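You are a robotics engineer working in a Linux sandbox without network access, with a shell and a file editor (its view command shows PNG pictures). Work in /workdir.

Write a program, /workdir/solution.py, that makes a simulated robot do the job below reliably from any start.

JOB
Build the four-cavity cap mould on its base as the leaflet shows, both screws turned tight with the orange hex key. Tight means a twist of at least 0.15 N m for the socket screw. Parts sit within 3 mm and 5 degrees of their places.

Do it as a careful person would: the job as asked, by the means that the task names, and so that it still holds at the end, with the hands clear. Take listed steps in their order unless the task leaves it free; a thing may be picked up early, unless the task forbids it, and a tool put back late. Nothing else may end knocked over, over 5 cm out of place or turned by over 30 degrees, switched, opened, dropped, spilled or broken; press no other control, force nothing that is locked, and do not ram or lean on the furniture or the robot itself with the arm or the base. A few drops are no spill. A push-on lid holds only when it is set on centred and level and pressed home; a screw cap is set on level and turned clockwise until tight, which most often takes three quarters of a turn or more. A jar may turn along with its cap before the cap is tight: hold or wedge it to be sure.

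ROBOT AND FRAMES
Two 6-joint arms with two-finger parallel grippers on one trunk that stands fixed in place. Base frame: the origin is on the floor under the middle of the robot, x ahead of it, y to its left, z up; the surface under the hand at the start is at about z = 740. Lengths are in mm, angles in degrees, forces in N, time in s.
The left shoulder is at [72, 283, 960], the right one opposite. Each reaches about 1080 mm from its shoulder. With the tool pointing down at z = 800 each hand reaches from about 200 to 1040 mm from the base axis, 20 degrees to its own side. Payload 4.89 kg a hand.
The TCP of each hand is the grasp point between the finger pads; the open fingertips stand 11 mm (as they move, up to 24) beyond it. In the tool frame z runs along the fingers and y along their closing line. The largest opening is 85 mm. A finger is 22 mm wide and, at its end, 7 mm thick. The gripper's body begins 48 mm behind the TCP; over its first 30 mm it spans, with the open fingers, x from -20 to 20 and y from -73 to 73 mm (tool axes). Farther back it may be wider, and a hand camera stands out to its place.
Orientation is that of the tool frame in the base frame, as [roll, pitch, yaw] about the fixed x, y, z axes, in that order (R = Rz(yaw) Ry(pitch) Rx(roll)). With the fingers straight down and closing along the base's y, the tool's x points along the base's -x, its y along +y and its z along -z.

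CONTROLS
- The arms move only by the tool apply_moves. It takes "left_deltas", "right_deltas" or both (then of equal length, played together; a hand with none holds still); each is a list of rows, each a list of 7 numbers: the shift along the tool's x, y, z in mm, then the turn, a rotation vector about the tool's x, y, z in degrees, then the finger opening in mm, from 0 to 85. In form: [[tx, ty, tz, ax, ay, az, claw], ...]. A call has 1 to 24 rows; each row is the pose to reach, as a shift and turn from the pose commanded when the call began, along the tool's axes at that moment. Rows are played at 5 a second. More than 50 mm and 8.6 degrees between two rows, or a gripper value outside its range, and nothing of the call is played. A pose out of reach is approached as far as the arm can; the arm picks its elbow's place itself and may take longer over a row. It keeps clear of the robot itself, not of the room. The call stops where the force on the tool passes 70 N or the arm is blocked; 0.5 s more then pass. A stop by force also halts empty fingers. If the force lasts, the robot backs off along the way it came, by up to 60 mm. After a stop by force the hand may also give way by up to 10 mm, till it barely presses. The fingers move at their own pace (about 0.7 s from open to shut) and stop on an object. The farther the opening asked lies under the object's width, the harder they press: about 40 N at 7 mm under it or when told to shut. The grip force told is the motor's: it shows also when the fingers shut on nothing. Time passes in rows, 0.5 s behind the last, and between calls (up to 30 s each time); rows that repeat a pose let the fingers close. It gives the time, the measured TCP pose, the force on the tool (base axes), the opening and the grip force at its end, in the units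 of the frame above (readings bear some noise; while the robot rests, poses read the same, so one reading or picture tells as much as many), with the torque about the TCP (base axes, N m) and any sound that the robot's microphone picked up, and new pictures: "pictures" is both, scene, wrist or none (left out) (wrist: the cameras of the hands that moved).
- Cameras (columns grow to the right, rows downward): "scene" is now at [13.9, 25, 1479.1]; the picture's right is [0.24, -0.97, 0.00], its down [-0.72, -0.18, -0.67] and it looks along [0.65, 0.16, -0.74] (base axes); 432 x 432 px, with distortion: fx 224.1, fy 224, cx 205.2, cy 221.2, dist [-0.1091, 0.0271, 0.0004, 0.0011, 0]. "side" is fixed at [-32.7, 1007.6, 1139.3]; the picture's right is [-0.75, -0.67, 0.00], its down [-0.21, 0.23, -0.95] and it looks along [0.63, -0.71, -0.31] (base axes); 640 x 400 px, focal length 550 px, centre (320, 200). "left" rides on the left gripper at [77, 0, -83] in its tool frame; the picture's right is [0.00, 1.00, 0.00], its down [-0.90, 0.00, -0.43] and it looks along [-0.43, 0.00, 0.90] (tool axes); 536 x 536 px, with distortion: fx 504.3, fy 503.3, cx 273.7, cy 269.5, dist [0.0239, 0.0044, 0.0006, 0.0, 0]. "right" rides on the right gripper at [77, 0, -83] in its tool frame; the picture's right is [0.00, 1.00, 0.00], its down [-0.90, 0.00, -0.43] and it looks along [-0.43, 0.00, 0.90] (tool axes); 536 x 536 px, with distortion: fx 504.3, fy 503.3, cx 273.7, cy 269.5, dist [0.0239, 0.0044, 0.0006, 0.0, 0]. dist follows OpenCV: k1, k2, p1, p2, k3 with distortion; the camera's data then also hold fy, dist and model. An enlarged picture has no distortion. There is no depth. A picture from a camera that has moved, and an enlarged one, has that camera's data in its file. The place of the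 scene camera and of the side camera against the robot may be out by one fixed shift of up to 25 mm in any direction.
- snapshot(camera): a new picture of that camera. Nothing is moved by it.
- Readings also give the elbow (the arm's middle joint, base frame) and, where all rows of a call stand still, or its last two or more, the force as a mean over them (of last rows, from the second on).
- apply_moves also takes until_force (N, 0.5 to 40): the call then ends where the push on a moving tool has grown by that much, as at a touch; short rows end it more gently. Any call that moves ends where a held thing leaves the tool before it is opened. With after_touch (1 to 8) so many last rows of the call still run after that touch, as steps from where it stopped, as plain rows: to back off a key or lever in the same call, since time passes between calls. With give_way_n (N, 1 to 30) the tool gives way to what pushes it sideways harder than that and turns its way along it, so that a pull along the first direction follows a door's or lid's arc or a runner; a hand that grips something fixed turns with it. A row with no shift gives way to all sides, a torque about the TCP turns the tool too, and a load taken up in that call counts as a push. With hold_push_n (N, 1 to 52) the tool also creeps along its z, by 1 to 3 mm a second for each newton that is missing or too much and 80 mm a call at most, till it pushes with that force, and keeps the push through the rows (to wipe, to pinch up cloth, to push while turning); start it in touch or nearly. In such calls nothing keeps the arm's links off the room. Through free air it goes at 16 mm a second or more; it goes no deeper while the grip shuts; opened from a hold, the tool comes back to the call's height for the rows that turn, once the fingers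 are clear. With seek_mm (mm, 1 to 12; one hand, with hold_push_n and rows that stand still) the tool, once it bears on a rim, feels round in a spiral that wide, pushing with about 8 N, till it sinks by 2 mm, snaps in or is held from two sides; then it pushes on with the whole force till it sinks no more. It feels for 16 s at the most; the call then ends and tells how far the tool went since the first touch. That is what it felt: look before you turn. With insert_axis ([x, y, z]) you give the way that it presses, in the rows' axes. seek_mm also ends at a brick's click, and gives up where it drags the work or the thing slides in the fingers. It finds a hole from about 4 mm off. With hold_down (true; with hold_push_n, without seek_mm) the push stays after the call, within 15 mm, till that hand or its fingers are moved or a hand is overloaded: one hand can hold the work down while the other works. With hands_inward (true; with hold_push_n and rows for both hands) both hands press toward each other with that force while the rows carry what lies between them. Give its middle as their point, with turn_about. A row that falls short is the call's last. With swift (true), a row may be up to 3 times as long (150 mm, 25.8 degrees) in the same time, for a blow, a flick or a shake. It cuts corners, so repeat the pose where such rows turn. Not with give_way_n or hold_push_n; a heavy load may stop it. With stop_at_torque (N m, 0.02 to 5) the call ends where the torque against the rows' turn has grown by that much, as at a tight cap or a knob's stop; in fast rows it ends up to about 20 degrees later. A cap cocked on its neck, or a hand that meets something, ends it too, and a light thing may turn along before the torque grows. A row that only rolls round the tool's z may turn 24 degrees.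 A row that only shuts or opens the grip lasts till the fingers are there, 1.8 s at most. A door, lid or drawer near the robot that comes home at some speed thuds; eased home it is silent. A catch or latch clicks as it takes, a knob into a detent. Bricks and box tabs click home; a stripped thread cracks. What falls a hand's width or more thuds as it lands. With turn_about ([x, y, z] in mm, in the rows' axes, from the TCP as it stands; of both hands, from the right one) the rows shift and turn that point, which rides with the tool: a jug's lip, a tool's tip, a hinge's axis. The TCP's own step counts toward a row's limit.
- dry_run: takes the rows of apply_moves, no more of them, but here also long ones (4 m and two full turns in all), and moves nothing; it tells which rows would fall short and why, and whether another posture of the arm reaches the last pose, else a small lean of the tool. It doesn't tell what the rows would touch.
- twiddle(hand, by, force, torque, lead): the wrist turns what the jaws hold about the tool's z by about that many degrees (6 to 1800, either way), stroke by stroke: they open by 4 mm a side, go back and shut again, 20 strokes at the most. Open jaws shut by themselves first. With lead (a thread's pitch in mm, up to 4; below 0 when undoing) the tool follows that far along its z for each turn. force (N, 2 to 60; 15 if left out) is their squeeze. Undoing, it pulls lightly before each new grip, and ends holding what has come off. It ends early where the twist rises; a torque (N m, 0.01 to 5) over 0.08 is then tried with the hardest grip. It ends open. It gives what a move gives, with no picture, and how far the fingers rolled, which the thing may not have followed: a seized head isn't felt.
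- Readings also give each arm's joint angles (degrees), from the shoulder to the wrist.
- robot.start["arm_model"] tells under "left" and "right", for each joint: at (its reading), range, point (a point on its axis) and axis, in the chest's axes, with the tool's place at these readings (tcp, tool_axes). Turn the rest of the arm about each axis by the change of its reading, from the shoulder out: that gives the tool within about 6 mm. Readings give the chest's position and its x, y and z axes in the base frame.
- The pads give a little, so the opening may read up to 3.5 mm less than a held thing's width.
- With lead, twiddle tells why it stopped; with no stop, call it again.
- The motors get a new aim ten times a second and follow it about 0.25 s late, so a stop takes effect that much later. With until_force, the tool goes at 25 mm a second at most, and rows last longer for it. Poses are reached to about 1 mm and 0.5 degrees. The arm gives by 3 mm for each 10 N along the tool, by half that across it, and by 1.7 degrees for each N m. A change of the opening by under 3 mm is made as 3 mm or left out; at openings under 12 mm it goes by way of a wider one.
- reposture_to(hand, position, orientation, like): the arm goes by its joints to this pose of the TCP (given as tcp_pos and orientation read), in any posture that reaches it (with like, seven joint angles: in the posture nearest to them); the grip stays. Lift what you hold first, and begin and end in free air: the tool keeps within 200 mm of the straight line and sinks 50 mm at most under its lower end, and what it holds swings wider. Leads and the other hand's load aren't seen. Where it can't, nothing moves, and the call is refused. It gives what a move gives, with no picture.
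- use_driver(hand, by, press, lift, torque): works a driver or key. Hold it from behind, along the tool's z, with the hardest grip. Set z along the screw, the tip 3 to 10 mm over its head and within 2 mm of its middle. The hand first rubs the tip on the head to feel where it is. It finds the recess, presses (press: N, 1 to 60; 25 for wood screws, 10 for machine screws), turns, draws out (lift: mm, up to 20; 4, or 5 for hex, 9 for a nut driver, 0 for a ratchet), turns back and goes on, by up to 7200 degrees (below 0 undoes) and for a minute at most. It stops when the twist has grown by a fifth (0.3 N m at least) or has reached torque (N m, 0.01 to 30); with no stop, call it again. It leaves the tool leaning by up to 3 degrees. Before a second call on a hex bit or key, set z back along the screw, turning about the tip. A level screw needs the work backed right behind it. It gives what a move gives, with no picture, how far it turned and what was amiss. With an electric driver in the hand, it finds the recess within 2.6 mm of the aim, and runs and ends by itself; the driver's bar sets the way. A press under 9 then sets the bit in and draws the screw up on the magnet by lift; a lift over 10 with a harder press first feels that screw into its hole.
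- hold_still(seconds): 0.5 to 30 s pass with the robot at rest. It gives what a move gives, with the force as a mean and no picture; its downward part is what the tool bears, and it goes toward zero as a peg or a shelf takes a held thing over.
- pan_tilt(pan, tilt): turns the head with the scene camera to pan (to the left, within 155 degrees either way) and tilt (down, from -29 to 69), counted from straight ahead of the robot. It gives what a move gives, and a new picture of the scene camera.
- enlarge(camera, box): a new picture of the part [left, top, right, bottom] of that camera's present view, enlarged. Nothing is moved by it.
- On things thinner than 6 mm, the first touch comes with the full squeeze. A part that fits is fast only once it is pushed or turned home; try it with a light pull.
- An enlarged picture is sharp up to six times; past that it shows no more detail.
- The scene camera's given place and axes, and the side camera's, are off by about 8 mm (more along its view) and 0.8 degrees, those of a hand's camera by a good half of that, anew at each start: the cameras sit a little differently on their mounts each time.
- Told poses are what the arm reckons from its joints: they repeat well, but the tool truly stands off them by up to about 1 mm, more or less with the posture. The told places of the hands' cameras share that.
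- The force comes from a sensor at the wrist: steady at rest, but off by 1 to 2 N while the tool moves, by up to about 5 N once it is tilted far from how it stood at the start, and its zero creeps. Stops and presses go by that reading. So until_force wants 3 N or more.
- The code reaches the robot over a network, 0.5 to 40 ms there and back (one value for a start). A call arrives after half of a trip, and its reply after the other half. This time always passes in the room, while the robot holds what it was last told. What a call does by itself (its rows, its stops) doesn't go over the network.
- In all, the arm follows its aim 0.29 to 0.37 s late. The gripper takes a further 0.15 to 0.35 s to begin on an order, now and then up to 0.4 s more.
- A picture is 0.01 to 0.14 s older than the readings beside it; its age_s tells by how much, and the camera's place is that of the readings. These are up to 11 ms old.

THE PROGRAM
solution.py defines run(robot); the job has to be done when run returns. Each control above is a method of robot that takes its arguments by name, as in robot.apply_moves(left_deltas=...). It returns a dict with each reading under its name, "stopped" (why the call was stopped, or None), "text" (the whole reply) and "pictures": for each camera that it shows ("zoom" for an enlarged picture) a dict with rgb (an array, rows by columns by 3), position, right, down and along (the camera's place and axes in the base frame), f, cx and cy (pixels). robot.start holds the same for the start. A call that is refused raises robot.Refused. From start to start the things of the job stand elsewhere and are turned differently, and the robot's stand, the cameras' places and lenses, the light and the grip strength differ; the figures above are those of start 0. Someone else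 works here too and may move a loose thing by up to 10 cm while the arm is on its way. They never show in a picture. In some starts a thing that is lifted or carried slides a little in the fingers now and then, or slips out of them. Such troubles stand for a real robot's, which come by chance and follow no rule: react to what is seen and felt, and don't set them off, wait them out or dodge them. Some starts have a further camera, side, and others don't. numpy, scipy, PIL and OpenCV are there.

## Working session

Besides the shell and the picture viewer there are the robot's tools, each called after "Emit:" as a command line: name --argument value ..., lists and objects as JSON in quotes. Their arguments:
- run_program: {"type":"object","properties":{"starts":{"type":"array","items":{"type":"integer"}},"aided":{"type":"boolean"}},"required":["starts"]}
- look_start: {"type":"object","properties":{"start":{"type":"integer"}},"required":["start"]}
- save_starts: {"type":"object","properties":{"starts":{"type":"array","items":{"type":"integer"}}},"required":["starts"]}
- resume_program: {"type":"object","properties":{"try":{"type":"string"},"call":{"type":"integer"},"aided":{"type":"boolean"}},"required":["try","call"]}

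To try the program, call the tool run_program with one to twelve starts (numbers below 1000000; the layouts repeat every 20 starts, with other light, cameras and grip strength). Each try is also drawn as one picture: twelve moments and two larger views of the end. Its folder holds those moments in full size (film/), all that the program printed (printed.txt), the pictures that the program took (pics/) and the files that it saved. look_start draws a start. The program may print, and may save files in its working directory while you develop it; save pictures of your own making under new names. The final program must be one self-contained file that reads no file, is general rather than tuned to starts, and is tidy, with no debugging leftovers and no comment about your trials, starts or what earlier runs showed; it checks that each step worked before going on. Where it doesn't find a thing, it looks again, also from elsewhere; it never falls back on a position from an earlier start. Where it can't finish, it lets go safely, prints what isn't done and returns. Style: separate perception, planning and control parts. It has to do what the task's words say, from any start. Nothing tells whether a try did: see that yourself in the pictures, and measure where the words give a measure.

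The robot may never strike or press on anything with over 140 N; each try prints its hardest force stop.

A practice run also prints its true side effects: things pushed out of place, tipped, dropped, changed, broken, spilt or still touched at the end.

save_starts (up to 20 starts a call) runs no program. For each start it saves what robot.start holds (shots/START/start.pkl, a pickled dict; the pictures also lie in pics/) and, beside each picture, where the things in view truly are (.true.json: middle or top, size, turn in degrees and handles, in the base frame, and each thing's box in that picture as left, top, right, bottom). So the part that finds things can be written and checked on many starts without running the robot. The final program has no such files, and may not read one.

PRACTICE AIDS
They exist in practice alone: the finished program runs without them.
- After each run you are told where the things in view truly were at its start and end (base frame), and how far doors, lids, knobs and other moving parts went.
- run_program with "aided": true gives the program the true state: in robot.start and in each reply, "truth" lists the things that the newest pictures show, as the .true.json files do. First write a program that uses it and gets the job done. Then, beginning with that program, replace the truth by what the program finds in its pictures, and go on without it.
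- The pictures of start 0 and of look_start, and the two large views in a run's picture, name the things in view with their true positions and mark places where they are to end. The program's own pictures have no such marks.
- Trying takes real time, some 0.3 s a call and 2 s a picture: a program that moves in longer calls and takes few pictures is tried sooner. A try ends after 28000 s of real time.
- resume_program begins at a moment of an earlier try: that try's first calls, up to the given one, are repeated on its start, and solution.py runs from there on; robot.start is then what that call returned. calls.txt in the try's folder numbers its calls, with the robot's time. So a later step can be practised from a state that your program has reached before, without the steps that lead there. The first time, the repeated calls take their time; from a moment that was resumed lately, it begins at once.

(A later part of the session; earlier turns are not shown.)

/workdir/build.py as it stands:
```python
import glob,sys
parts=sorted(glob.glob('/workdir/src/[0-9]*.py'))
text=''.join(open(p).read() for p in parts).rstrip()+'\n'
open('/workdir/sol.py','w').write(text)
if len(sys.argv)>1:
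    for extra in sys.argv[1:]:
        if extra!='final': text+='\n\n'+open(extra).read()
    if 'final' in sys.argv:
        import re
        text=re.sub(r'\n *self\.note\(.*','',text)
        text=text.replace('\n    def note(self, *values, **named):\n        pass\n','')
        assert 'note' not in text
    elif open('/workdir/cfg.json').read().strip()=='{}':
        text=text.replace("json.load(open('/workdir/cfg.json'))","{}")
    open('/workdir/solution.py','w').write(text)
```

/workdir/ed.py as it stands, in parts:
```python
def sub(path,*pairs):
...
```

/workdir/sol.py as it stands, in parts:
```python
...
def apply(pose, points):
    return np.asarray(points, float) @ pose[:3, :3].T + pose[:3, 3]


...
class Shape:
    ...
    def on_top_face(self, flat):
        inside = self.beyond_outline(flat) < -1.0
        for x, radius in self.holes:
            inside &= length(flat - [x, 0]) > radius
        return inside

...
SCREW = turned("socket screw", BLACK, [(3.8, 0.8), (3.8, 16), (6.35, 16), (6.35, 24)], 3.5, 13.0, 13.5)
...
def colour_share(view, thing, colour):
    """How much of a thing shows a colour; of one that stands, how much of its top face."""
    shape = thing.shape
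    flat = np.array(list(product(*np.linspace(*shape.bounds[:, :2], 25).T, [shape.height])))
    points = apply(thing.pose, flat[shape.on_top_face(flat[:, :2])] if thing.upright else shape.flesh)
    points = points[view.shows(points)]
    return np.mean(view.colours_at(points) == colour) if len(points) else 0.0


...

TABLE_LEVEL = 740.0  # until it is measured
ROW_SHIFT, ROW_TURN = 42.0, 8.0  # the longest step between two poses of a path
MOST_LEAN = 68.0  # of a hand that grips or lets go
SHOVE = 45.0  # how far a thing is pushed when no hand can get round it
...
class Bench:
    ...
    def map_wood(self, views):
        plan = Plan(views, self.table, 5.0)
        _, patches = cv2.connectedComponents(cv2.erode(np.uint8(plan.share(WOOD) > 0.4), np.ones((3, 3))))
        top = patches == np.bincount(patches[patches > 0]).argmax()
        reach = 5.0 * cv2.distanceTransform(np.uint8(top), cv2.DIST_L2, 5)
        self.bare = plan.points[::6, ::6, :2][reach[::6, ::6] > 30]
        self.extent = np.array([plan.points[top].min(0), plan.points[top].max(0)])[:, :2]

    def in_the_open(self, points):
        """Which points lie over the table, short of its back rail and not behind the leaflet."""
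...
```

```bash
cd /workdir && cat ed.py tmp/lay3.py | head -60; sed -n 95,104p src/50_control.py; cat src/50_control.py | head -95
```

```text
def sub(path,*pairs):
    p='/workdir/src/'+[f for f in __import__('os').listdir('/workdir/src') if f.startswith(path)][0] if path[0].isdigit() else path
    s=open(p).read()
    for a,b in zip(pairs[::2],pairs[1::2]):
        if isinstance(a,tuple):
            assert s.count(a[0])==1,(s.count(a[0]),a[0]);i=s.index(a[0]);j=s.index(a[1],i+1) if a[1] else len(s);s=s[:i]+b+s[j:]
        else:
            assert s.count(a)==1,(s.count(a),a);s=s.replace(a,b)
    open(p,'w').write(s)
import sys; sys.path.insert(0,'/workdir'); sys.path.insert(0,'/workdir/tmp')
from dbg import *
from meet import links,dist
from multiprocessing import Pool
cv2.setNumThreads(1)
def nm(p): return p.side[0]+'f'*p.flipped
def shifted(n,fx,ey):
    b=layout(n);d=np.array([fx,ey])-b.extent[0]
    move_things(b.things,shift(*d));b.bare=b.bare+d;b.extent=b.extent+d;b.extent[1,0]=min(928,b.extent[0,0]+678)
    return b
def gap(p,tool):
    o=Posture('left' if p.side=='right' else 'right')
    A,B=links(p,tool),links(o,o.around(520,62,1070))
    return min((round(dist(a,bb)),ka,kb) for ka,a in A.items() for kb,bb in B.items())
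def one(a):
    b=shifted(*a);out=[str(a)]
    slot=[p for p in POSTURES if b.grasps(p,Thing(KEY,b.key_slot),usual_holds(KEY)[:1])]
    out.append('slot '+','.join(map(nm,slot)))
    bad=False
    for x in SCREW_XS:
        top=apply(b.mould[0].pose,[x,0,49])
        st=[p for p in POSTURES if can_stroke(b.hand(p,18),top)]
        able=[p for p in st if p in slot]
        gs=[gap(p,stroke_start(p,top)@inverse(usual_holds(KEY)[0].pose)) for p in able[:1]]
        out.append(f'{top[:2].round()} '+','.join(map(nm,st))+f' {gs}')
        bad|=not able or gs[0][0]<150
    return ' '.join(out) if bad else None
if __name__=='__main__':
    cases=list(product(range(20),(180,230,285,340),(-545,-495,-445,-395,-340)))
    with Pool(2) as p: R=p.map(one,cases,4)
    print('\n'.join(r for r in R if r)); print(sum(map(bool,R)),len(R))
        self.commanded, self.agreements = self.pose, 1

    def view_of(self, picture):
        view = View(picture, self.camera, self.opening)
        self.looks += 1
        self.bias = self.bias + (view.tool - self.pose)[:3, 3] / self.looks
        return view

    def look(self):
        return self.view_of(self.robot.snapshot(camera=self.side)["pictures"][self.side])
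# ======================================================================================
# Control
# ======================================================================================


class Arm:
    """Moves one arm. Rows count from the pose last commanded, so that pose is kept track of."""

    def __init__(self, robot, side):
        self.robot, self.side, self.reading = robot, side, robot.start
        self.camera, self.claw = Camera(), WIDE_OPEN
        self.table = TABLE_LEVEL  # by this arm's reckoning
        self.bias, self.looks = np.zeros(3), 0  # how the readings stand off the poses told with pictures
        self.first_view = self.look()
        self.commanded, self.agreements = self.pose, 1

    def read(self, name):
        return np.array(self.reading[f"{self.side}_{name}"], float)

    @property
    def pose(self):
        pose = shift(*self.read("tcp_pos") + self.bias)
        pose[:3, :3] = Rotation.from_euler("xyz", self.read("orientation"), degrees=True).as_matrix()
        return pose

    @property
    def posture(self):
        return Posture(self.side, bool(self.read("joint angles")[5] < 0))

    @property
    def opening(self):
        return float(self.read("grip_width"))

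    def rows(self, poses):
        steps = np.array([step_of(inverse(self.commanded) @ pose) for pose in poses])
        for earlier, later in zip(steps[:, 3:], steps[1:, 3:]):
            if length(later - earlier) > 180:  # past half a turn
                later -= 360 * unit(later)
        return {f"{self.side}_deltas": [[*step, float(self.claw)] for step in steps.tolist()]}

    def can_follow(self, path):
        sparse = path[::-1 - len(path) // 24][::-1]
        return "would fall short" not in self.robot.dry_run(**self.rows(sparse))["text"]

    def play(self, poses, **options):
        """One call through these poses. Tells whether the last of them was reached."""
        self.reading = self.robot.apply_moves(**self.rows(poses), **options)
        miss = step_of(inverse(poses[-1]) @ self.pose)
        on_track = length(miss[:3]) < 1.3 and length(miss[3:]) < 0.8 and not self.reading["stopped"]
        self.agreements = min(self.agreements + 1, 8) if on_track and "hold_push_n" not in options else 1
        self.commanded = poses[-1] @ motion(miss / self.agreements)
        return length(miss[:3]) < 6 and length(miss[3:]) < 3

    def follow(self, path, **options):
        """Along a path of any length, coming to rest at its end."""
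        path = path + path[-1:]
        return all(self.play(path[first:first + 21], **options) for first in range(0, len(path), 21))

    def glide(self, goal, row_shift=25.0):
        return self.follow(straight(self.commanded, goal, row_shift))

    def settle(self, goal):
        """Comes down onto a pose in steps, each making up for how far the joints lagged in the last."""
        for height in (8, 4, 0):
            self.glide(raised(goal, height) @ inverse(self.pose) @ self.commanded)

    def feel(self, goal, force, row_shift):
        """Straight toward a pose, until it is reached or something is touched."""
        path = straight(self.commanded, goal, max(row_shift, length(goal[:3, 3] - self.commanded[:3, 3]) / 23))
        self.play(path, until_force=force)

    def seek(self, radius, force):
        """Pushes down, and feels round for the hole."""
        axis = [float(value) for value in -UP @ self.commanded[:3, :3]]
        self.play([self.commanded] * 4, hold_push_n=force, seek_mm=radius, insert_axis=axis)

    def push(self, force):
        """Presses along the fingers for a while."""
        self.play([self.commanded] * 12, hold_push_n=force)

    def twist(self, centre, angle, **options):
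        """Turns about the upright through a point."""
        angles = np.linspace(0, angle, 1 + rows_for(0, abs(angle)))[1:]
        self.play([level(centre, yaw) @ shift(*-centre) @ self.commanded for yaw in angles], **options)

    def set_claw(self, opening):
        self.claw = min(opening, WIDE_OPEN)
        self.play([self.commanded])

    def flip_wrist(self):
        """Changes to the other posture, the tool ending where it is."""
        like = Posture(self.side, not self.posture.flipped).joints(self.pose)
        self.reading = self.robot.reposture_to(hand=self.side, position=self.read("tcp_pos").tolist(),
                                               orientation=self.read("orientation").tolist(), like=like.tolist())
        self.commanded, self.agreements = self.pose, 1
```

```bash
cd /workdir && python3 - <<'E'
from ed import sub
sub('30','"""How much of a thing shows a colour; of one that stands, how much of its top face."""',
 '"""How much of a thing shows a colour; of one that stands, how much of its top face, unless that shines."""',
 '''    points = apply(thing.pose, flat[shape.on_top_face(flat[:, :2])] if thing.upright else shape.flesh)
''','''    by_top = thing.upright and shape is not SCREW
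    points = apply(thing.pose, flat[shape.on_top_face(flat[:, :2])] if by_top else shape.flesh)
''')
sub('40','TABLE_LEVEL = 740.0  # until it is measured\n','TABLE_LEVEL = 740.0  # until it is measured\nTABLE_DEPTH = 670.0  # at the least; its far edge is not always in view\n',
 '''plan.points[top].max(0)])[:, :2]
''','''plan.points[top].max(0)])[:, :2]
        self.extent[1, 0] = max(self.extent[1, 0], self.extent[0, 0] + TABLE_DEPTH)
''')
sub('/workdir/tmp/lay3.py','min(928,b.extent[0,0]+678)','b.extent[0,0]+670')
E
python3 build.py && timeout 400 python3 tmp/fake.py "[(18,338,-393),(18,338,-492),(16,338,-443),(13,338,-542)]"
```

```text
(18, 338, -393) ok 34s tries 0: 
(18, 338, -492) ok 53s tries 0: 
(16, 338, -443) ok 34s tries 0: 
(13, 338, -542) ok 27s tries 0: 
```

```bash
cd /workdir && cp -r src tmp/src_v11 && python3 build.py final && python3 lint.py; wc -l solution.py; grep -n "note\|open(\|pickle\|cfg\|^import\|^from" solution.py; cp solution.py tmp/final_v11.py; python3 -c "import solution"
```

```text
unused []
undefined top x
undefined top self
2314 lines; >120: 0
2313 solution.py
6:from contextlib import suppress
7:from copy import copy
8:from dataclasses import dataclass
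9:from functools import cached_property, lru_cache, partial
10:from itertools import islice, permutations, product
12:import cv2
13:import numpy as np
14:from numpy.lib.stride_tricks import sliding_window_view
15:from scipy.optimize import least_squares
16:from scipy.spatial.transform import Rotation
1460:    def in_the_open(self, points):
1542:            if blocked or not self.in_the_open(apply(frame, [SHOVE + 40, 0, 0])):
1824:        spots = search.suspect_spots(shape, lambda points: bench.in_the_open(points) & (
```

Emit:
run_program --starts '[180,181,184,186,190,192,193,195,196,197,198,199]'

```text
start 180: the program ran to its end; ended at 1141 s after 656 calls; force stops 0; side effects: none; picture: runs/048_start180/film.png
truly, at the start (base frame, mm): mould base middle [563.0, 207.0, 752.0], turned -105.0 degrees; core retainer plate middle [362.0, 450.0, 746.0], turned -89.0 degrees; stripper plate middle [524.0, 554.0, 746.0], turned -99.0 degrees; cavity plate middle [722.0, 572.0, 753.0], turned 76.0 degrees; core middle [688.0, 46.0, 764.0], turned 9.0 degrees; stripper ring middle [373.0, -118.0, 746.0], turned 98.0 degrees; core middle [347.0, 146.0, 764.0], turned -172.0 degrees; stripper ring middle [706.0, -229.0, 746.0], turned -107.0 degrees; core middle [431.0, -9.0, 764.0], turned 103.0 degrees; stripper ring middle [504.0, -53.0, 746.0], turned -118.0 degrees; core middle [419.0, -257.0, 764.0], turned 45.0 degrees; stripper ring middle [504.0, -205.0, 746.0], turned -47.0 degrees; guide pillar middle [615.0, -20.0, 783.0], turned -90.0 degrees; guide bush middle [410.0, 243.0, 756.0], turned 140.0 degrees; guide pillar middle [615.0, -60.0, 783.0], turned -90.0 degrees; guide bush middle [695.0, -29.0, 756.0], turned 23.0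 degrees
truly, at the end (base frame, mm): mould base middle [563.0, 207.0, 752.0], turned -105.0 degrees; core retainer plate middle [563.0, 207.0, 771.0], turned -105.0 degrees; stripper plate middle [563.0, 207.0, 783.0], turned -105.0 degrees; cavity plate middle [563.0, 206.0, 802.0], turned 75.0 degrees; core middle [557.0, 187.0, 783.0], turned 99.0 degrees; stripper ring middle [557.0, 186.0, 791.0], turned -143.0 degrees; core middle [546.0, 146.0, 783.0], turned 112.0 degrees; stripper ring middle [579.0, 268.0, 791.0], turned -61.0 degrees; core middle [568.0, 227.0, 783.0], turned -152.0 degrees; stripper ring middle [547.0, 146.0, 791.0], turned -13.0 degrees; core middle [579.0, 268.0, 783.0], turned 165.0 degrees; stripper ring middle [569.0, 227.0, 791.0], turned 73.0 degrees; guide pillar middle [593.0, 320.0, 783.0], turned 15.0 degrees; guide bush middle [533.0, 94.0, 809.0], turned -145.0 degrees; guide pillar middle [533.0, 94.0, 783.0], turned -106.0 degrees; guide bush middle [593.0, 320.0, 809.0], turned 127.0 degrees
The mould is built.

start 181: the program ran to its end; ended at 1237 s after 676 calls; force stops 0; side effects: none; picture: runs/048_start181/film.png
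truly, at the start (base frame, mm): mould base middle [453.0, 212.0, 752.0], turned -90.0 degrees; core retainer plate middle [269.0, 523.0, 746.0], turned 97.0 degrees; stripper plate middle [394.0, 550.0, 746.0], turned -88.0 degrees; cavity plate middle [629.0, 508.0, 753.0], turned -165.0 degrees; core middle [293.0, 287.0, 764.0], turned 48.0 degrees; stripper ring middle [566.0, 224.0, 746.0], turned -103.0 degrees; core middle [306.0, -164.0, 764.0], turned -10.0 degrees; stripper ring middle [267.0, 177.0, 746.0], turned 39.0 degrees; core middle [374.0, 29.0, 764.0], turned 84.0 degrees; stripper ring middle [337.0, 98.0, 746.0], turned -6.0 degrees; core middle [588.0, -155.0, 764.0], turned 157.0 degrees; stripper ring middle [428.0, -66.0, 746.0], turned -27.0 degrees; guide pillar middle [516.0, -31.0, 783.0], turned -93.0 degrees; guide bush middle [272.0, -116.0, 756.0], turned 71.0 degrees; guide pillar middle [514.0, -71.0, 783.0], turned -93.0 degrees; guide bush middle [227.0, -194.0, 756.0], turned 86.0 degrees
truly, at the end (base frame, mm): mould base middle [454.0, 212.0, 752.0], turned -90.0 degrees; core retainer plate middle [454.0, 212.0, 771.0], turned 89.0 degrees; stripper plate middle [454.0, 212.0, 783.0], turned -91.0 degrees; cavity plate middle [454.0, 211.0, 802.0], turned 89.0 degrees; core middle [453.0, 149.0, 783.0], turned 47.0 degrees; stripper ring middle [453.0, 148.0, 791.0], turned 165.0 degrees; core middle [455.0, 274.0, 783.0], turned -40.0 degrees; stripper ring middle [454.0, 232.0, 791.0], turned -20.0 degrees; core middle [454.0, 191.0, 783.0], turned 129.0 degrees; stripper ring middle [454.0, 190.0, 791.0], turned -76.0 degrees; core middle [454.0, 233.0, 783.0], turned -114.0 degrees; stripper ring middle [455.0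, 275.0, 791.0], turned 94.0 degrees; guide pillar middle [452.0, 94.0, 783.0], turned -151.0 degrees; guide bush middle [456.0, 328.0, 809.0], turned -158.0 degrees; guide pillar middle [455.0, 329.0, 784.0], turned -91.0 degrees; guide bush middle [452.0, 94.0, 809.0], turned 176.0 degrees
The mould is built.

start 184: the program ran to its end; ended at 1268 s after 700 calls; force stops 0; side effects: none; picture: runs/048_start184/film.png
truly, at the start (base frame, mm): mould base middle [510.0, 128.0, 752.0], turned -89.0 degrees; core retainer plate middle [306.0, 473.0, 746.0], turned -93.0 degrees; stripper plate middle [414.0, 448.0, 746.0], turned -84.0 degrees; cavity plate middle [555.0, 490.0, 753.0], turned 97.0 degrees; core middle [335.0, 105.0, 764.0], turned 37.0 degrees; stripper ring middle [427.0, -374.0, 746.0], turned -99.0 degrees; core middle [403.0, 25.0, 764.0], turned 160.0 degrees; stripper ring middle [374.0, -202.0, 746.0], turned -146.0 degrees; core middle [238.0, 102.0, 764.0], turned -8.0 degrees; stripper ring middle [586.0, -179.0, 746.0], turned -12.0 degrees; core middle [289.0, -14.0, 764.0], turned -178.0 degrees; stripper ring middle [309.0, -389.0, 746.0], turned -170.0 degrees; guide pillar middle [497.0, -145.0, 783.0], turned -86.0 degrees; guide bush middle [417.0, -120.0, 756.0], turned 116.0 degrees; guide pillar middle [500.0, -185.0, 783.0], turned -86.0 degrees; guide bush middle [305.0, -244.0, 756.0], turned -1.0 degrees
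truly, at the end (base frame, mm): mould base middle [510.0, 128.0, 752.0], turned -89.0 degrees; core retainer plate middle [511.0, 127.0, 771.0], turned 91.0 degrees; stripper plate middle [511.0, 128.0, 783.0], turned -89.0 degrees; cavity plate middle [512.0, 128.0, 802.0], turned 91.0 degrees; core middle [511.0, 107.0, 783.0], turned -22.0 degrees; stripper ring middle [511.0, 149.0, 791.0], turned 8.0 degrees; core middle [512.0, 65.0, 783.0], turned 101.0 degrees; stripper ring middle [512.0, 107.0, 791.0], turned -174.0 degrees; core middle [510.0, 190.0, 783.0], turned -68.0 degrees; stripper ring middle [512.0, 65.0, 791.0], turned -84.0 degrees; core middle [510.0, 149.0, 783.0], turned -73.0 degrees; stripper ring middle [510.0, 191.0, 791.0], turned -65.0 degrees; guide pillar middle [513.0, 11.0, 784.0], turned -134.0 degrees; guide bush middle [514.0, 11.0, 809.0], turned 73.0 degrees; guide pillar middle [509.0, 245.0, 783.0], turned -89.0 degrees; guide bush middle [510.0, 244.0, 809.0], turned -30.0 degrees
the core retainer plate is not where it was; trying again
The mould is built.

start 186: the program ran to its end; ended at 1597 s after 933 calls; force stops 0; side effects: none; picture: runs/048_start186/film.png
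truly, at the start (base frame, mm): mould base middle [511.0, 185.0, 752.0], turned -95.0 degrees; core retainer plate middle [366.0, 428.0, 746.0], turned 92.0 degrees; stripper plate middle [471.0, 546.0, 746.0], turned -95.0 degrees; cavity plate middle [597.0, 504.0, 753.0], turned -99.0 degrees; core middle [377.0, 80.0, 764.0], turned 93.0 degrees; stripper ring middle [350.0, -255.0, 746.0], turned 79.0 degrees; core middle [396.0, 15.0, 764.0], turned 121.0 degrees; stripper ring middle [493.0, -165.0, 746.0], turned -100.0 degrees; core middle [320.0, 94.0, 764.0], turned -149.0 degrees; stripper ring middle [408.0, -221.0, 746.0], turned 29.0 degrees; core middle [624.0, 97.0, 764.0], turned 112.0 degrees; stripper ring middle [556.0, -154.0, 746.0], turned 131.0 degrees; guide pillar middle [636.0, -24.0, 783.0], turned -81.0 degrees; guide bush middle [625.0, 262.0, 756.0], turned 57.0 degrees; guide pillar middle [642.0, -63.0, 783.0], turned -81.0 degrees; guide bush middle [407.0, 252.0, 756.0], turned -125.0 degrees
truly, at the end (base frame, mm): mould base middle [511.0, 185.0, 752.0], turned -95.0 degrees; core retainer plate middle [511.0, 186.0, 771.0], turned 84.0 degrees; stripper plate middle [512.0, 185.0, 783.0], turned -96.0 degrees; cavity plate middle [512.0, 185.0, 802.0], turned -96.0 degrees; core middle [505.0, 123.0, 783.0], turned 27.0 degrees; stripper ring middle [518.0, 248.0, 791.0], turned 43.0 degrees; core middle [513.0, 207.0, 783.0], turned -125.0 degrees; stripper ring middle [510.0, 165.0, 791.0], turned -142.0 degrees; core middle [518.0, 248.0, 783.0], turned -35.0 degrees; stripper ring middle [514.0, 206.0, 791.0], turned 113.0 degrees; core middle [510.0, 165.0, 783.0], turned 31.0 degrees; stripper ring middle [505.0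, 123.0, 791.0], turned -131.0 degrees; guide pillar middle [523.0, 302.0, 783.0], turned 98.0 degrees; guide bush middle [523.0, 302.0, 809.0], turned 141.0 degrees; guide pillar middle [500.0, 69.0, 783.0], turned -95.0 degrees; guide bush middle [500.0, 69.0, 809.0], turned 136.0 degrees
the socket screw has turned in the fingers; trying again
the socket screw has turned in the fingers; trying again
the socket screw slipped out of the fingers; trying again
the key has slid in the fingers; trying again
the guide pillar slipped out of the fingers; trying again
the guide pillar slipped out of the fingers; trying again
The mould is built.

start 190: the program ran to its end; ended at 1230 s after 686 calls; force stops 0; side effects: none; picture: runs/048_start190/film.png
truly, at the start (base frame, mm): mould base middle [489.0, 202.0, 752.0], turned 119.0 degrees; core retainer plate middle [270.0, 485.0, 746.0], turned -95.0 degrees; stripper plate middle [393.0, 559.0, 746.0], turned -82.0 degrees; cavity plate middle [590.0, 604.0, 753.0], turned 135.0 degrees; core middle [364.0, -9.0, 764.0], turned -89.0 degrees; stripper ring middle [268.0, 125.0, 746.0], turned -9.0 degrees; core middle [220.0, -119.0, 764.0], turned 109.0 degrees; stripper ring middle [251.0, 29.0, 746.0], turned -85.0 degrees; core middle [310.0, -85.0, 764.0], turned 87.0 degrees; stripper ring middle [389.0, -93.0, 746.0], turned 50.0 degrees; core middle [250.0, -181.0, 764.0], turned -127.0 degrees; stripper ring middle [329.0, 110.0, 746.0], turned 115.0 degrees; guide pillar middle [532.0, -12.0, 783.0], turned -97.0 degrees; guide bush middle [307.0, 190.0, 756.0], turned 75.0 degrees; guide pillar middle [527.0, -52.0, 783.0], turned -97.0 degrees; guide bush middle [308.0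, 280.0, 756.0], turned 87.0 degrees
truly, at the end (base frame, mm): mould base middle [488.0, 202.0, 752.0], turned 119.0 degrees; core retainer plate middle [488.0, 202.0, 771.0], turned 119.0 degrees; stripper plate middle [489.0, 202.0, 783.0], turned -61.0 degrees; cavity plate middle [489.0, 202.0, 802.0], turned 119.0 degrees; core middle [519.0, 147.0, 783.0], turned -105.0 degrees; stripper ring middle [499.0, 183.0, 791.0], turned -43.0 degrees; core middle [478.0, 220.0, 783.0], turned 97.0 degrees; stripper ring middle [479.0, 220.0, 791.0], turned -115.0 degrees; core middle [499.0, 183.0, 783.0], turned 70.0 degrees; stripper ring middle [459.0, 257.0, 791.0], turned 36.0 degrees; core middle [458.0, 257.0, 783.0], turned -128.0 degrees; stripper ring middle [519.0, 147.0, 791.0], turned 82.0 degrees; guide pillar middle [432.0, 304.0, 784.0], turned -120.0 degrees; guide bush middle [432.0, 304.0, 809.0], turned 29.0 degrees; guide pillar middle [545.0, 99.0, 784.0], turned -61.0 degrees; guide bush middle [545.0, 99.0, 809.0], turned 26.0 degrees
the core is not where it was; trying again
The mould is built.

start 192: the program ran to its end; ended at 1332 s after 722 calls; force stops 0; side effects: none; picture: runs/048_start192/film.png
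truly, at the start (base frame, mm): mould base middle [343.0, 121.0, 752.0], turned 34.0 degrees; core retainer plate middle [268.0, 528.0, 746.0], turned -72.0 degrees; stripper plate middle [398.0, 423.0, 746.0], turned -88.0 degrees; cavity plate middle [539.0, 506.0, 753.0], turned -95.0 degrees; core middle [538.0, 131.0, 764.0], turned 132.0 degrees; stripper ring middle [392.0, -315.0, 746.0], turned -126.0 degrees; core middle [252.0, -140.0, 764.0], turned 122.0 degrees; stripper ring middle [318.0, -379.0, 746.0], turned 124.0 degrees; core middle [279.0, -258.0, 764.0], turned 109.0 degrees; stripper ring middle [596.0, -383.0, 746.0], turned 65.0 degrees; core middle [310.0, -102.0, 764.0], turned 70.0 degrees; stripper ring middle [353.0, -217.0, 746.0], turned 106.0 degrees; guide pillar middle [515.0, -120.0, 783.0], turned -90.0 degrees; guide bush middle [432.0, -255.0, 756.0], turned -36.0 degrees; guide pillar middle [515.0, -160.0, 783.0], turned -90.0 degrees; guide bush middle [551.0, -49.0, 756.0], turned -148.0 degrees
truly, at the end (base frame, mm): mould base middle [343.0, 121.0, 752.0], turned 34.0 degrees; core retainer plate middle [343.0, 121.0, 771.0], turned -146.0 degrees; stripper plate middle [344.0, 121.0, 783.0], turned -146.0 degrees; cavity plate middle [344.0, 121.0, 802.0], turned -146.0 degrees; core middle [361.0, 133.0, 783.0], turned -179.0 degrees; stripper ring middle [327.0, 109.0, 791.0], turned -31.0 degrees; core middle [326.0, 109.0, 783.0], turned -143.0 degrees; stripper ring middle [362.0, 133.0, 791.0], turned 170.0 degrees; core middle [396.0, 157.0, 783.0], turned 139.0 degrees; stripper ring middle [396.0, 156.0, 791.0], turned 100.0 degrees; core middle [291.0, 86.0, 783.0], turned 164.0 degrees; stripper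 ring middle [292.0, 86.0, 791.0], turned -162.0 degrees; guide pillar middle [247.0, 56.0, 784.0], turned -11.0 degrees; guide bush middle [442.0, 186.0, 809.0], turned 74.0 degrees; guide pillar middle [441.0, 186.0, 784.0], turned -147.0 degrees; guide bush middle [247.0, 56.0, 809.0], turned 126.0 degrees
the core is not where it was; trying again
The mould is built.

start 193: the program ran to its end; ended at 1419 s after 798 calls; force stops 0; side effects: none; picture: runs/048_start193/film.png
truly, at the start (base frame, mm): mould base middle [587.0, 210.0, 752.0], turned -88.0 degrees; core retainer plate middle [430.0, 444.0, 746.0], turned -106.0 degrees; stripper plate middle [583.0, 545.0, 746.0], turned 76.0 degrees; cavity plate middle [723.0, 456.0, 753.0], turned -84.0 degrees; core middle [590.0, -183.0, 764.0], turned -2.0 degrees; stripper ring middle [516.0, -140.0, 746.0], turned -102.0 degrees; core middle [422.0, -122.0, 764.0], turned -119.0 degrees; stripper ring middle [395.0, -61.0, 746.0], turned 57.0 degrees; core middle [331.0, 42.0, 764.0], turned -170.0 degrees; stripper ring middle [375.0, -202.0, 746.0], turned 113.0 degrees; core middle [474.0, -7.0, 764.0], turned 96.0 degrees; stripper ring middle [435.0, -312.0, 746.0], turned 17.0 degrees; guide pillar middle [676.0, -24.0, 783.0], turned -94.0 degrees; guide bush middle [385.0, 128.0, 756.0], turned -135.0 degrees; guide pillar middle [673.0, -64.0, 783.0], turned -94.0 degrees; guide bush middle [777.0, -58.0, 756.0], turned -73.0 degrees
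truly, at the end (base frame, mm): mould base middle [587.0, 210.0, 752.0], turned -87.0 degrees; core retainer plate middle [587.0, 211.0, 771.0], turned -87.0 degrees; stripper plate middle [587.0, 211.0, 783.0], turned 92.0 degrees; cavity plate middle [587.0, 211.0, 802.0], turned -88.0 degrees; core middle [584.0, 274.0, 783.0], turned -15.0 degrees; stripper ring middle [588.0, 190.0, 791.0], turned -144.0 degrees; core middle [586.0, 232.0, 783.0], turned -162.0 degrees; stripper ring middle [590.0, 148.0, 791.0], turned 16.0 degrees; core middle [588.0, 190.0, 783.0], turned 132.0 degrees; stripper ring middle [587.0, 232.0, 791.0], turned 73.0 degrees; core middle [589.0, 148.0, 783.0], turned 37.0 degrees; stripper ring middle [585.0, 273.0, 791.0], turned -12.0 degrees; guide pillar middle [582.0, 328.0, 784.0], turned 15.0 degrees; guide bush middle [592.0, 94.0, 809.0], turned 152.0 degrees; guide pillar middle [592.0, 94.0, 783.0], turned -87.0 degrees; guide bush middle [582.0, 328.0, 809.0], turned -132.0 degrees
the socket screw is not where it was; trying again
The mould is built.

start 195: the program ran to its end; ended at 1324 s after 719 calls; force stops 0; side effects: none; picture: runs/048_start195/film.png
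truly, at the start (base frame, mm): mould base middle [354.0, 194.0, 752.0], turned -16.0 degrees; core retainer plate middle [270.0, 503.0, 746.0], turned -91.0 degrees; stripper plate middle [402.0, 493.0, 746.0], turned -86.0 degrees; cavity plate middle [517.0, 507.0, 753.0], turned -99.0 degrees; core middle [595.0, 70.0, 764.0], turned -37.0 degrees; stripper ring middle [440.0, -354.0, 746.0], turned -86.0 degrees; core middle [572.0, 256.0, 764.0], turned 5.0 degrees; stripper ring middle [289.0, -319.0, 746.0], turned 177.0 degrees; core middle [430.0, -179.0, 764.0], turned -33.0 degrees; stripper ring middle [271.0, -50.0, 746.0], turned -56.0 degrees; core middle [444.0, -59.0, 764.0], turned 87.0 degrees; stripper ring middle [610.0, -224.0, 746.0], turned 151.0 degrees; guide pillar middle [523.0, -67.0, 783.0], turned -95.0 degrees; guide bush middle [434.0, 58.0, 756.0], turned -45.0 degrees; guide pillar middle [520.0, -107.0, 783.0], turned -95.0 degrees; guide bush middle [335.0, 30.0, 756.0], turned -43.0 degrees
truly, at the end (base frame, mm): mould base middle [354.0, 194.0, 752.0], turned -16.0 degrees; core retainer plate middle [354.0, 195.0, 771.0], turned 164.0 degrees; stripper plate middle [354.0, 195.0, 783.0], turned 163.0 degrees; cavity plate middle [354.0, 195.0, 802.0], turned 163.0 degrees; core middle [374.0, 189.0, 783.0], turned -38.0 degrees; stripper ring middle [414.0, 176.0, 791.0], turned -42.0 degrees; core middle [293.0, 212.0, 783.0], turned -16.0 degrees; stripper ring middle [334.0, 201.0, 791.0], turned 160.0 degrees; core middle [414.0, 177.0, 783.0], turned -5.0 degrees; stripper ring middle [293.0, 213.0, 791.0], turned -30.0 degrees; core middle [334.0, 200.0, 783.0], turned 101.0 degrees; stripper ring middle [374.0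, 189.0, 791.0], turned 165.0 degrees; guide pillar middle [242.0, 228.0, 784.0], turned -74.0 degrees; guide bush middle [242.0, 228.0, 809.0], turned -2.0 degrees; guide pillar middle [466.0, 162.0, 784.0], turned -17.0 degrees; guide bush middle [466.0, 161.0, 809.0], turned -15.0 degrees
the core is not where it was; trying again
the right arm has no clear way; trying again
The mould is built.

start 196: the program ran to its end; ended at 1152 s after 648 calls; force stops 0; side effects: none; picture: runs/048_start196/film.png
truly, at the start (base frame, mm): mould base middle [530.0, 200.0, 752.0], turned -90.0 degrees; core retainer plate middle [371.0, 430.0, 746.0], turned -72.0 degrees; stripper plate middle [571.0, 525.0, 746.0], turned -94.0 degrees; cavity plate middle [684.0, 588.0, 753.0], turned 87.0 degrees; core middle [367.0, -40.0, 764.0], turned -111.0 degrees; stripper ring middle [666.0, 284.0, 746.0], turned 74.0 degrees; core middle [363.0, 245.0, 764.0], turned 161.0 degrees; stripper ring middle [337.0, 99.0, 746.0], turned 19.0 degrees; core middle [392.0, 26.0, 764.0], turned -97.0 degrees; stripper ring middle [396.0, 173.0, 746.0], turned 42.0 degrees; core middle [329.0, -109.0, 764.0], turned 88.0 degrees; stripper ring middle [343.0, -226.0, 746.0], turned -64.0 degrees; guide pillar middle [663.0, -84.0, 783.0], turned -124.0 degrees; guide bush middle [642.0, 51.0, 756.0], turned -94.0 degrees; guide pillar middle [641.0, -118.0, 783.0], turned -124.0 degrees; guide bush middle [642.0, 129.0, 756.0], turned -5.0 degrees
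truly, at the end (base frame, mm): mould base middle [530.0, 200.0, 752.0], turned -90.0 degrees; core retainer plate middle [531.0, 200.0, 771.0], turned -90.0 degrees; stripper plate middle [531.0, 200.0, 783.0], turned -90.0 degrees; cavity plate middle [531.0, 200.0, 802.0], turned 90.0 degrees; core middle [530.0, 221.0, 783.0], turned -156.0 degrees; stripper ring middle [531.0, 221.0, 791.0], turned -15.0 degrees; core middle [530.0, 137.0, 783.0], turned 86.0 degrees; stripper ring middle [531.0, 179.0, 791.0], turned -44.0 degrees; core middle [531.0, 179.0, 783.0], turned -156.0 degrees; stripper ring middle [531.0, 137.0, 791.0], turned -34.0 degrees; core middle [530.0, 263.0, 783.0], turned -137.0 degrees; stripper ring middle [531.0, 263.0, 791.0], turned -94.0 degrees; guide pillar middle [531.0, 317.0, 784.0], turned 179.0 degrees; guide bush middle [531.0, 317.0, 809.0], turned 11.0 degrees; guide pillar middle [531.0, 83.0, 783.0], turned -90.0 degrees; guide bush middle [531.0, 83.0, 809.0], turned -80.0 degrees
The mould is built.

start 197: the program ran to its end; ended at 1392 s after 828 calls; force stops 0; side effects: none; picture: runs/048_start197/film.png
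truly, at the start (base frame, mm): mould base middle [550.0, 332.0, 752.0], turned 2.0 degrees; core retainer plate middle [376.0, 570.0, 746.0], turned -83.0 degrees; stripper plate middle [497.0, 568.0, 746.0], turned -91.0 degrees; cavity plate middle [712.0, 599.0, 753.0], turned -166.0 degrees; core middle [349.0, 292.0, 764.0], turned -118.0 degrees; stripper ring middle [352.0, 223.0, 746.0], turned -83.0 degrees; core middle [587.0, 209.0, 764.0], turned -99.0 degrees; stripper ring middle [544.0, -259.0, 746.0], turned 172.0 degrees; core middle [708.0, 174.0, 764.0], turned -53.0 degrees; stripper ring middle [426.0, 187.0, 746.0], turned 100.0 degrees; core middle [659.0, -225.0, 764.0], turned -129.0 degrees; stripper ring middle [350.0, 112.0, 746.0], turned 62.0 degrees; guide pillar middle [620.0, 35.0, 783.0], turned -93.0 degrees; guide bush middle [354.0, -183.0, 756.0], turned 35.0 degrees; guide pillar middle [618.0, -5.0, 783.0], turned -93.0 degrees; guide bush middle [283.0, 147.0, 756.0], turned 21.0 degrees
truly, at the end (base frame, mm): mould base middle [550.0, 332.0, 752.0], turned 2.0 degrees; core retainer plate middle [550.0, 332.0, 771.0], turned -178.0 degrees; stripper plate middle [551.0, 332.0, 783.0], turned -178.0 degrees; cavity plate middle [551.0, 332.0, 802.0], turned -178.0 degrees; core middle [529.0, 331.0, 783.0], turned -117.0 degrees; stripper ring middle [530.0, 331.0, 791.0], turned -68.0 degrees; core middle [487.0, 330.0, 783.0], turned -82.0 degrees; stripper ring middle [614.0, 334.0, 791.0], turned -140.0 degrees; core middle [571.0, 332.0, 783.0], turned -35.0 degrees; stripper ring middle [488.0, 330.0, 791.0], turned 178.0 degrees; core middle [613.0, 334.0, 783.0], turned -113.0 degrees; stripper ring middle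 [572.0, 332.0, 791.0], turned -44.0 degrees; guide pillar middle [667.0, 335.0, 784.0], turned -75.0 degrees; guide bush middle [668.0, 335.0, 809.0], turned 81.0 degrees; guide pillar middle [433.0, 328.0, 784.0], turned 2.0 degrees; guide bush middle [434.0, 328.0, 809.0], turned 53.0 degrees
the stripper ring slipped out of the fingers; trying again
the stripper ring slipped out of the fingers; trying again
The mould is built.

start 198: the program ran to its end; ended at 1354 s after 755 calls; force stops 0; side effects: none; picture: runs/048_start198/film.png
truly, at the start (base frame, mm): mould base middle [361.0, 285.0, 752.0], turned 1.0 degrees; core retainer plate middle [294.0, 544.0, 746.0], turned -94.0 degrees; stripper plate middle [390.0, 506.0, 746.0], turned -90.0 degrees; cavity plate middle [585.0, 602.0, 753.0], turned -16.0 degrees; core middle [261.0, -84.0, 764.0], turned -103.0 degrees; stripper ring middle [668.0, 29.0, 746.0], turned 121.0 degrees; core middle [705.0, -72.0, 764.0], turned -101.0 degrees; stripper ring middle [445.0, 162.0, 746.0], turned 122.0 degrees; core middle [361.0, 96.0, 764.0], turned 125.0 degrees; stripper ring middle [416.0, -18.0, 746.0], turned 91.0 degrees; core middle [211.0, 10.0, 764.0], turned 138.0 degrees; stripper ring middle [425.0, 69.0, 746.0], turned -158.0 degrees; guide pillar middle [518.0, -5.0, 783.0], turned -91.0 degrees; guide bush middle [399.0, -145.0, 756.0], turned -62.0 degrees; guide pillar middle [517.0, -45.0, 783.0], turned -91.0 degrees; guide bush middle [262.0, 89.0, 756.0], turned 54.0 degrees
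truly, at the end (base frame, mm): mould base middle [361.0, 285.0, 752.0], turned 1.0 degrees; core retainer plate middle [361.0, 286.0, 771.0], turned -179.0 degrees; stripper plate middle [361.0, 285.0, 783.0], turned -179.0 degrees; cavity plate middle [361.0, 285.0, 802.0], turned 1.0 degrees; core middle [382.0, 286.0, 783.0], turned -57.0 degrees; stripper ring middle [424.0, 286.0, 791.0], turned -147.0 degrees; core middle [424.0, 287.0, 783.0], turned -70.0 degrees; stripper ring middle [298.0, 284.0, 791.0], turned 136.0 degrees; core middle [298.0, 284.0, 783.0], turned 156.0 degrees; stripper ring middle [382.0, 285.0, 791.0], turned 122.0 degrees; core middle [340.0, 285.0, 783.0], turned 139.0 degrees; stripper ring middle [340.0, 285.0, 791.0], turned -129.0 degrees; guide pillar middle [244.0, 283.0, 783.0], turned -59.0 degrees; guide bush middle [479.0, 287.0, 809.0], turned -14.0 degrees; guide pillar middle [478.0, 288.0, 784.0], turned 1.0 degrees; guide bush middle [244.0, 283.0, 809.0], turned 100.0 degrees
the right arm has no clear way; trying again
the right arm has no clear way; trying again
the right arm has no clear way; trying again
the hand cannot bring the socket screw to its place; trying again
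The mould is built.

start 199: the program ran to its end; ended at 1103 s after 631 calls; force stops 0; side effects: none; picture: runs/048_start199/film.png
truly, at the start (base frame, mm): mould base middle [566.0, 296.0, 752.0], turned -176.0 degrees; core retainer plate middle [453.0, 571.0, 746.0], turned 90.0 degrees; stripper plate middle [552.0, 548.0, 746.0], turned -83.0 degrees; cavity plate middle [755.0, 538.0, 753.0], turned 42.0 degrees; core middle [574.0, 77.0, 764.0], turned 163.0 degrees; stripper ring middle [600.0, -133.0, 746.0], turned -179.0 degrees; core middle [686.0, 164.0, 764.0], turned -126.0 degrees; stripper ring middle [446.0, 129.0, 746.0], turned -55.0 degrees; core middle [524.0, -31.0, 764.0], turned -32.0 degrees; stripper ring middle [392.0, -244.0, 746.0], turned -159.0 degrees; core middle [467.0, 64.0, 764.0], turned -141.0 degrees; stripper ring middle [383.0, 122.0, 746.0], turned -175.0 degrees; guide pillar middle [673.0, -3.0, 783.0], turned -90.0 degrees; guide bush middle [413.0, 68.0, 756.0], turned -99.0 degrees; guide pillar middle [673.0, -43.0, 783.0], turned -90.0 degrees; guide bush middle [392.0, 188.0, 756.0], turned -128.0 degrees
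truly, at the end (base frame, mm): mould base middle [566.0, 296.0, 752.0], turned -176.0 degrees; core retainer plate middle [567.0, 296.0, 771.0], turned 4.0 degrees; stripper plate middle [567.0, 296.0, 783.0], turned -176.0 degrees; cavity plate middle [567.0, 296.0, 802.0], turned 4.0 degrees; core middle [545.0, 295.0, 783.0], turned -178.0 degrees; stripper ring middle [588.0, 297.0, 791.0], turned -161.0 degrees; core middle [504.0, 292.0, 783.0], turned -108.0 degrees; stripper ring middle [504.0, 291.0, 791.0], turned -69.0 degrees; core middle [630.0, 300.0, 783.0], turned 1.0 degrees; stripper ring middle [630.0, 300.0, 791.0], turned -98.0 degrees; core middle [588.0, 297.0, 783.0], turned -107.0 degrees; stripper ring middle [546.0, 295.0, 791.0], turned -110.0 degrees; guide pillar middle [683.0, 304.0, 784.0], turned -55.0 degrees; guide bush middle [684.0, 304.0, 809.0], turned -65.0 degrees; guide pillar middle [450.0, 288.0, 783.0], turned 4.0 degrees; guide bush middle [450.0, 287.0, 809.0], turned -139.0 degrees
The mould is built.
```

```bash
cd /workdir && cat ends.py && python3 ends.py 048 && python3 -c "
import cv2;print(cv2.imread('tmp/ends.png').shape)"
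```

```text
import sys,glob
from PIL import Image, ImageDraw
runs=sorted(glob.glob(f'/workdir/runs/{sys.argv[1]}_start*'))
W=Image.new('RGB',(3*640,((len(runs)+2)//3)*320))
for i,r in enumerate(runs):
    f=Image.open(sorted(glob.glob(r+'/film/*.png'))[-1]).convert('RGB')
    w,h=f.size
    f=f.crop((int(w*.2),int(h*.2),int(w*.9),int(h*.9))).resize((320,320),Image.LANCZOS)
    zs=sorted(glob.glob(r+'/pics/*_zoom.png'),key=lambda p:int(p.split('/')[-1].split('_')[0]))
    z=Image.open(zs[-1]).convert('RGB').resize((320,320))
    x,y=(i%3)*640,(i//3)*320
    W.paste(f,(x,y)); W.paste(z,(x+320,y))
    ImageDraw.Draw(W).text((x+4,y+4),r.split('_')[-1],fill=(255,255,0))
W.save('/workdir/tmp/ends.png')
W=Image.new('RGB',(4*400,((len(runs)+3)//4)*400))
for i,r in enumerate(runs):
    W.paste(Image.open(r+'/film.png').crop((760,600,1160,1000)),((i%4)*400,(i//4)*400))
W.save('/workdir/tmp/ends2.png')
(1280, 1920, 3)
```

View /workdir/tmp/ends.png

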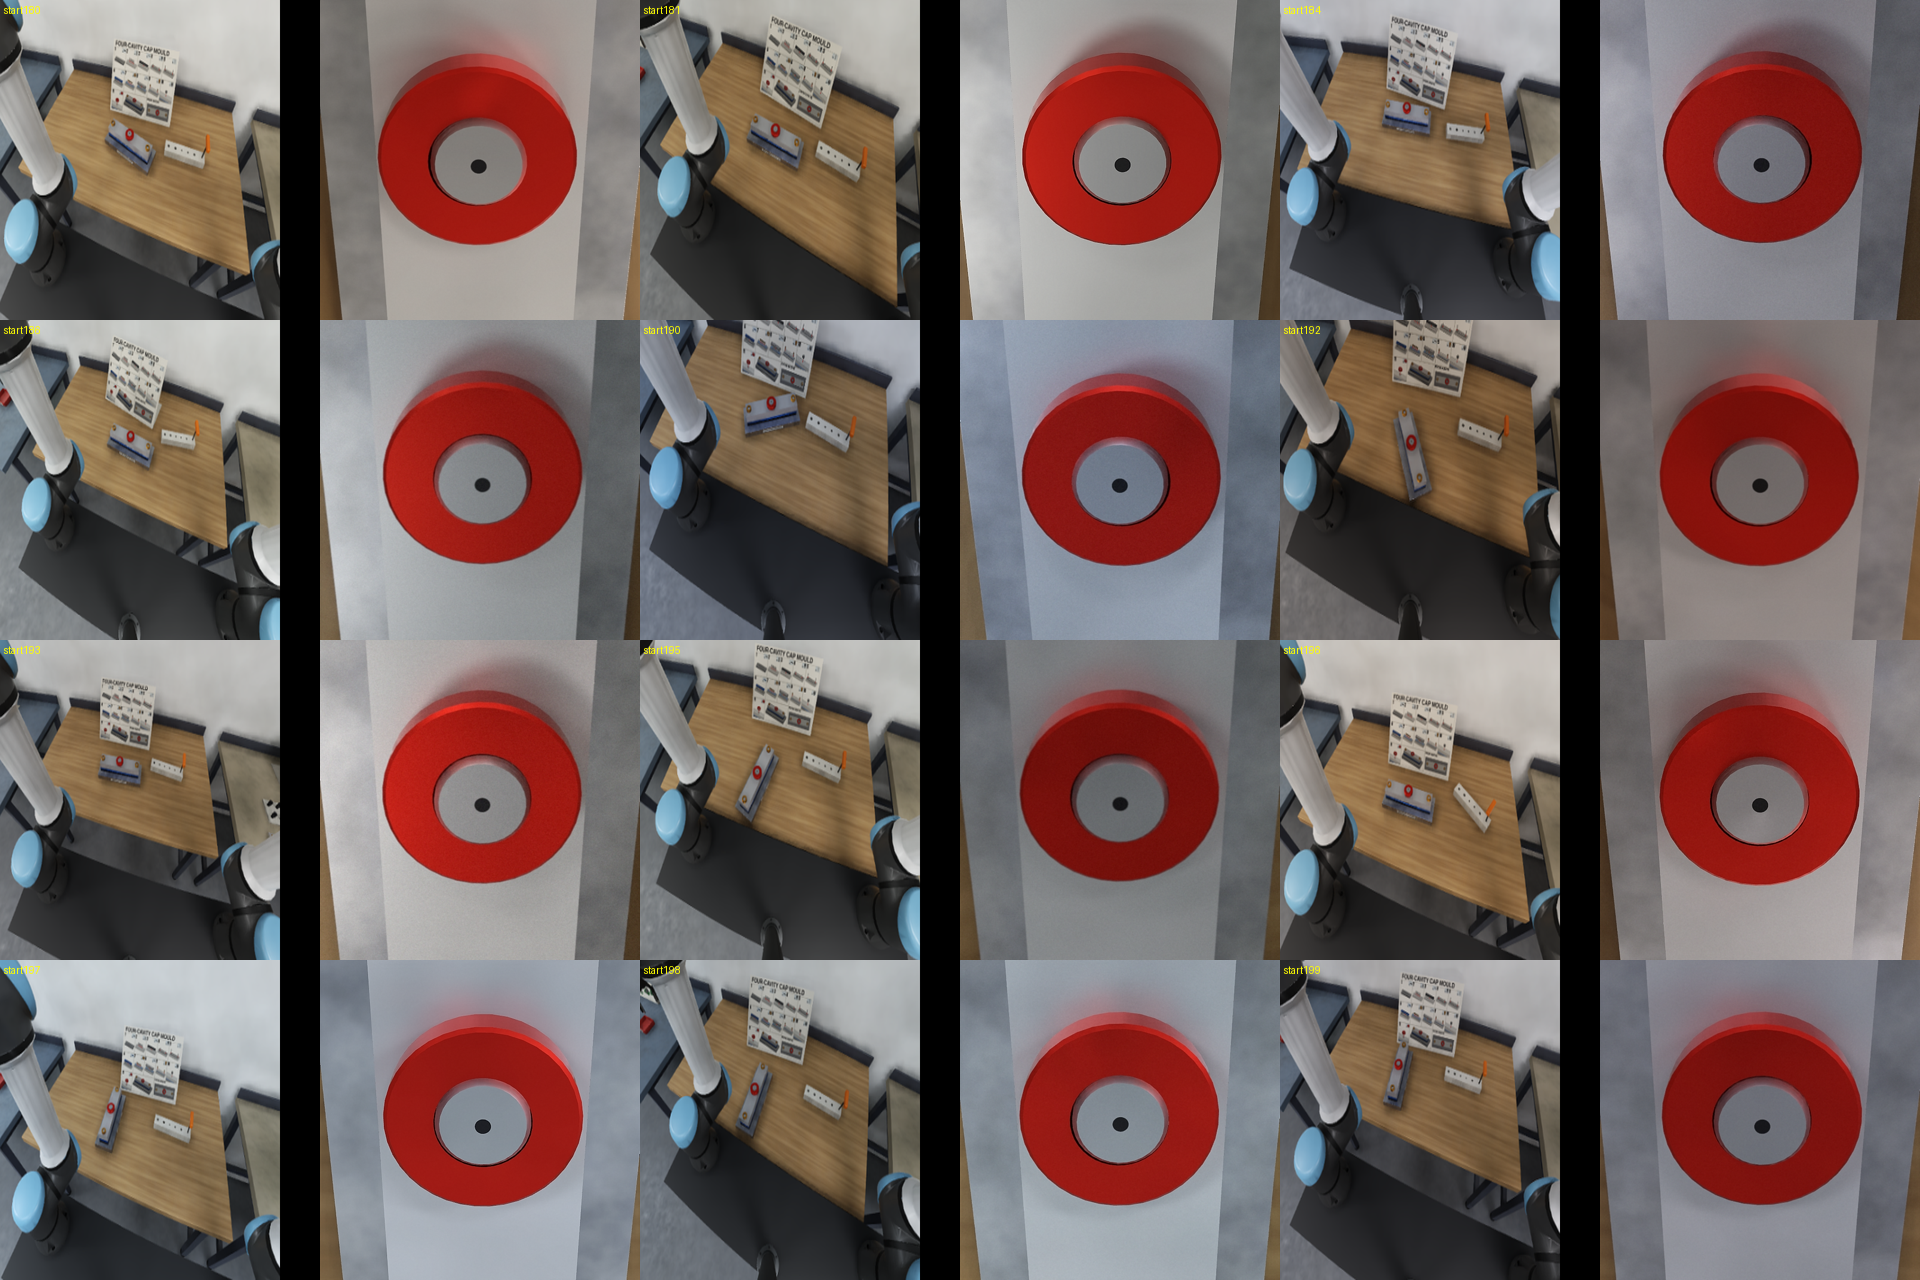

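```bash
cd /workdir && head -c 1200 runs/048_start198/calls.txt; echo; for r in runs/048_*; do echo "$r $(grep -c stop_at_torque $r/calls.txt) $(grep -i 'torque' $r/calls.txt | grep -ci 'stopped\|grew\|rose')"; done; grep stop_at_torque runs/048_start198/calls.txt | cut -c1-330 | tail -8; cmp solution.py runs/048_start198/solution.py && echo same
```

```text
1 0.1 s snapshot
2 0.1 s snapshot
3 0.1 s dry_run
4 4.6 s apply_moves
5 4.6 s dry_run
6 6.3 s apply_moves
7 6.3 s snapshot
8 6.3 s dry_run
9 8.4 s apply_moves
10 8.4 s snapshot
11 8.4 s dry_run
12 10.9 s apply_moves
13 10.9 s snapshot
14 10.9 s dry_run
15 12.8 s apply_moves
16 12.8 s snapshot
17 12.9 s dry_run
18 17.1 s apply_moves
19 17.2 s dry_run
20 20.6 s apply_moves
21 20.6 s snapshot
22 20.7 s dry_run
23 22.5 s apply_moves
24 22.5 s snapshot
25 22.6 s dry_run
26 25.2 s apply_moves
27 25.2 s snapshot
28 25.3 s dry_run
29 27.1 s apply_moves
30 27.1 s snapshot
31 57.1 s dry_run
32 62.0 s apply_moves
33 62.9 s apply_moves
34 63.2 s dry_run
35 68.2 s apply_moves
36 73.0 s apply_moves
37 73.1 s snapshot
38 73.1 s dry_run
39 76.4 s apply_moves
40 76.4 s snapshot
41 76.4 s dry_run
42 79.7 s apply_moves
43 79.7 s snapshot
44 79.8 s dry_run
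45 83.0 s apply_moves
46 83.0 s snapshot
47 83.1 s dry_run
48 86.3 s apply_moves
49 86.3 s snapshot
50 106.4 s dry_run
51 111.3 s apply_moves
52 116.1 s apply_moves
53 117.0 s apply_moves
54 117.2 s dry_run
55 122.0 s apply_moves
56 122.0 s snapshot
57 122.1 s dry_run
58 125.3 s apply_moves
59 125.3 s snapshot
60 125.4 s dry_run
61 128.7 s apply_mov
runs/048_start180 0 0
runs/048_start181 0 0
runs/048_start184 0 0
runs/048_start186 0 0
runs/048_start190 0 0
runs/048_start192 0 0
runs/048_start193 0 0
runs/048_start195 0 0
runs/048_start196 0 0
runs/048_start197 0 0
runs/048_start198 0 0
runs/048_start199 0 0
same
```

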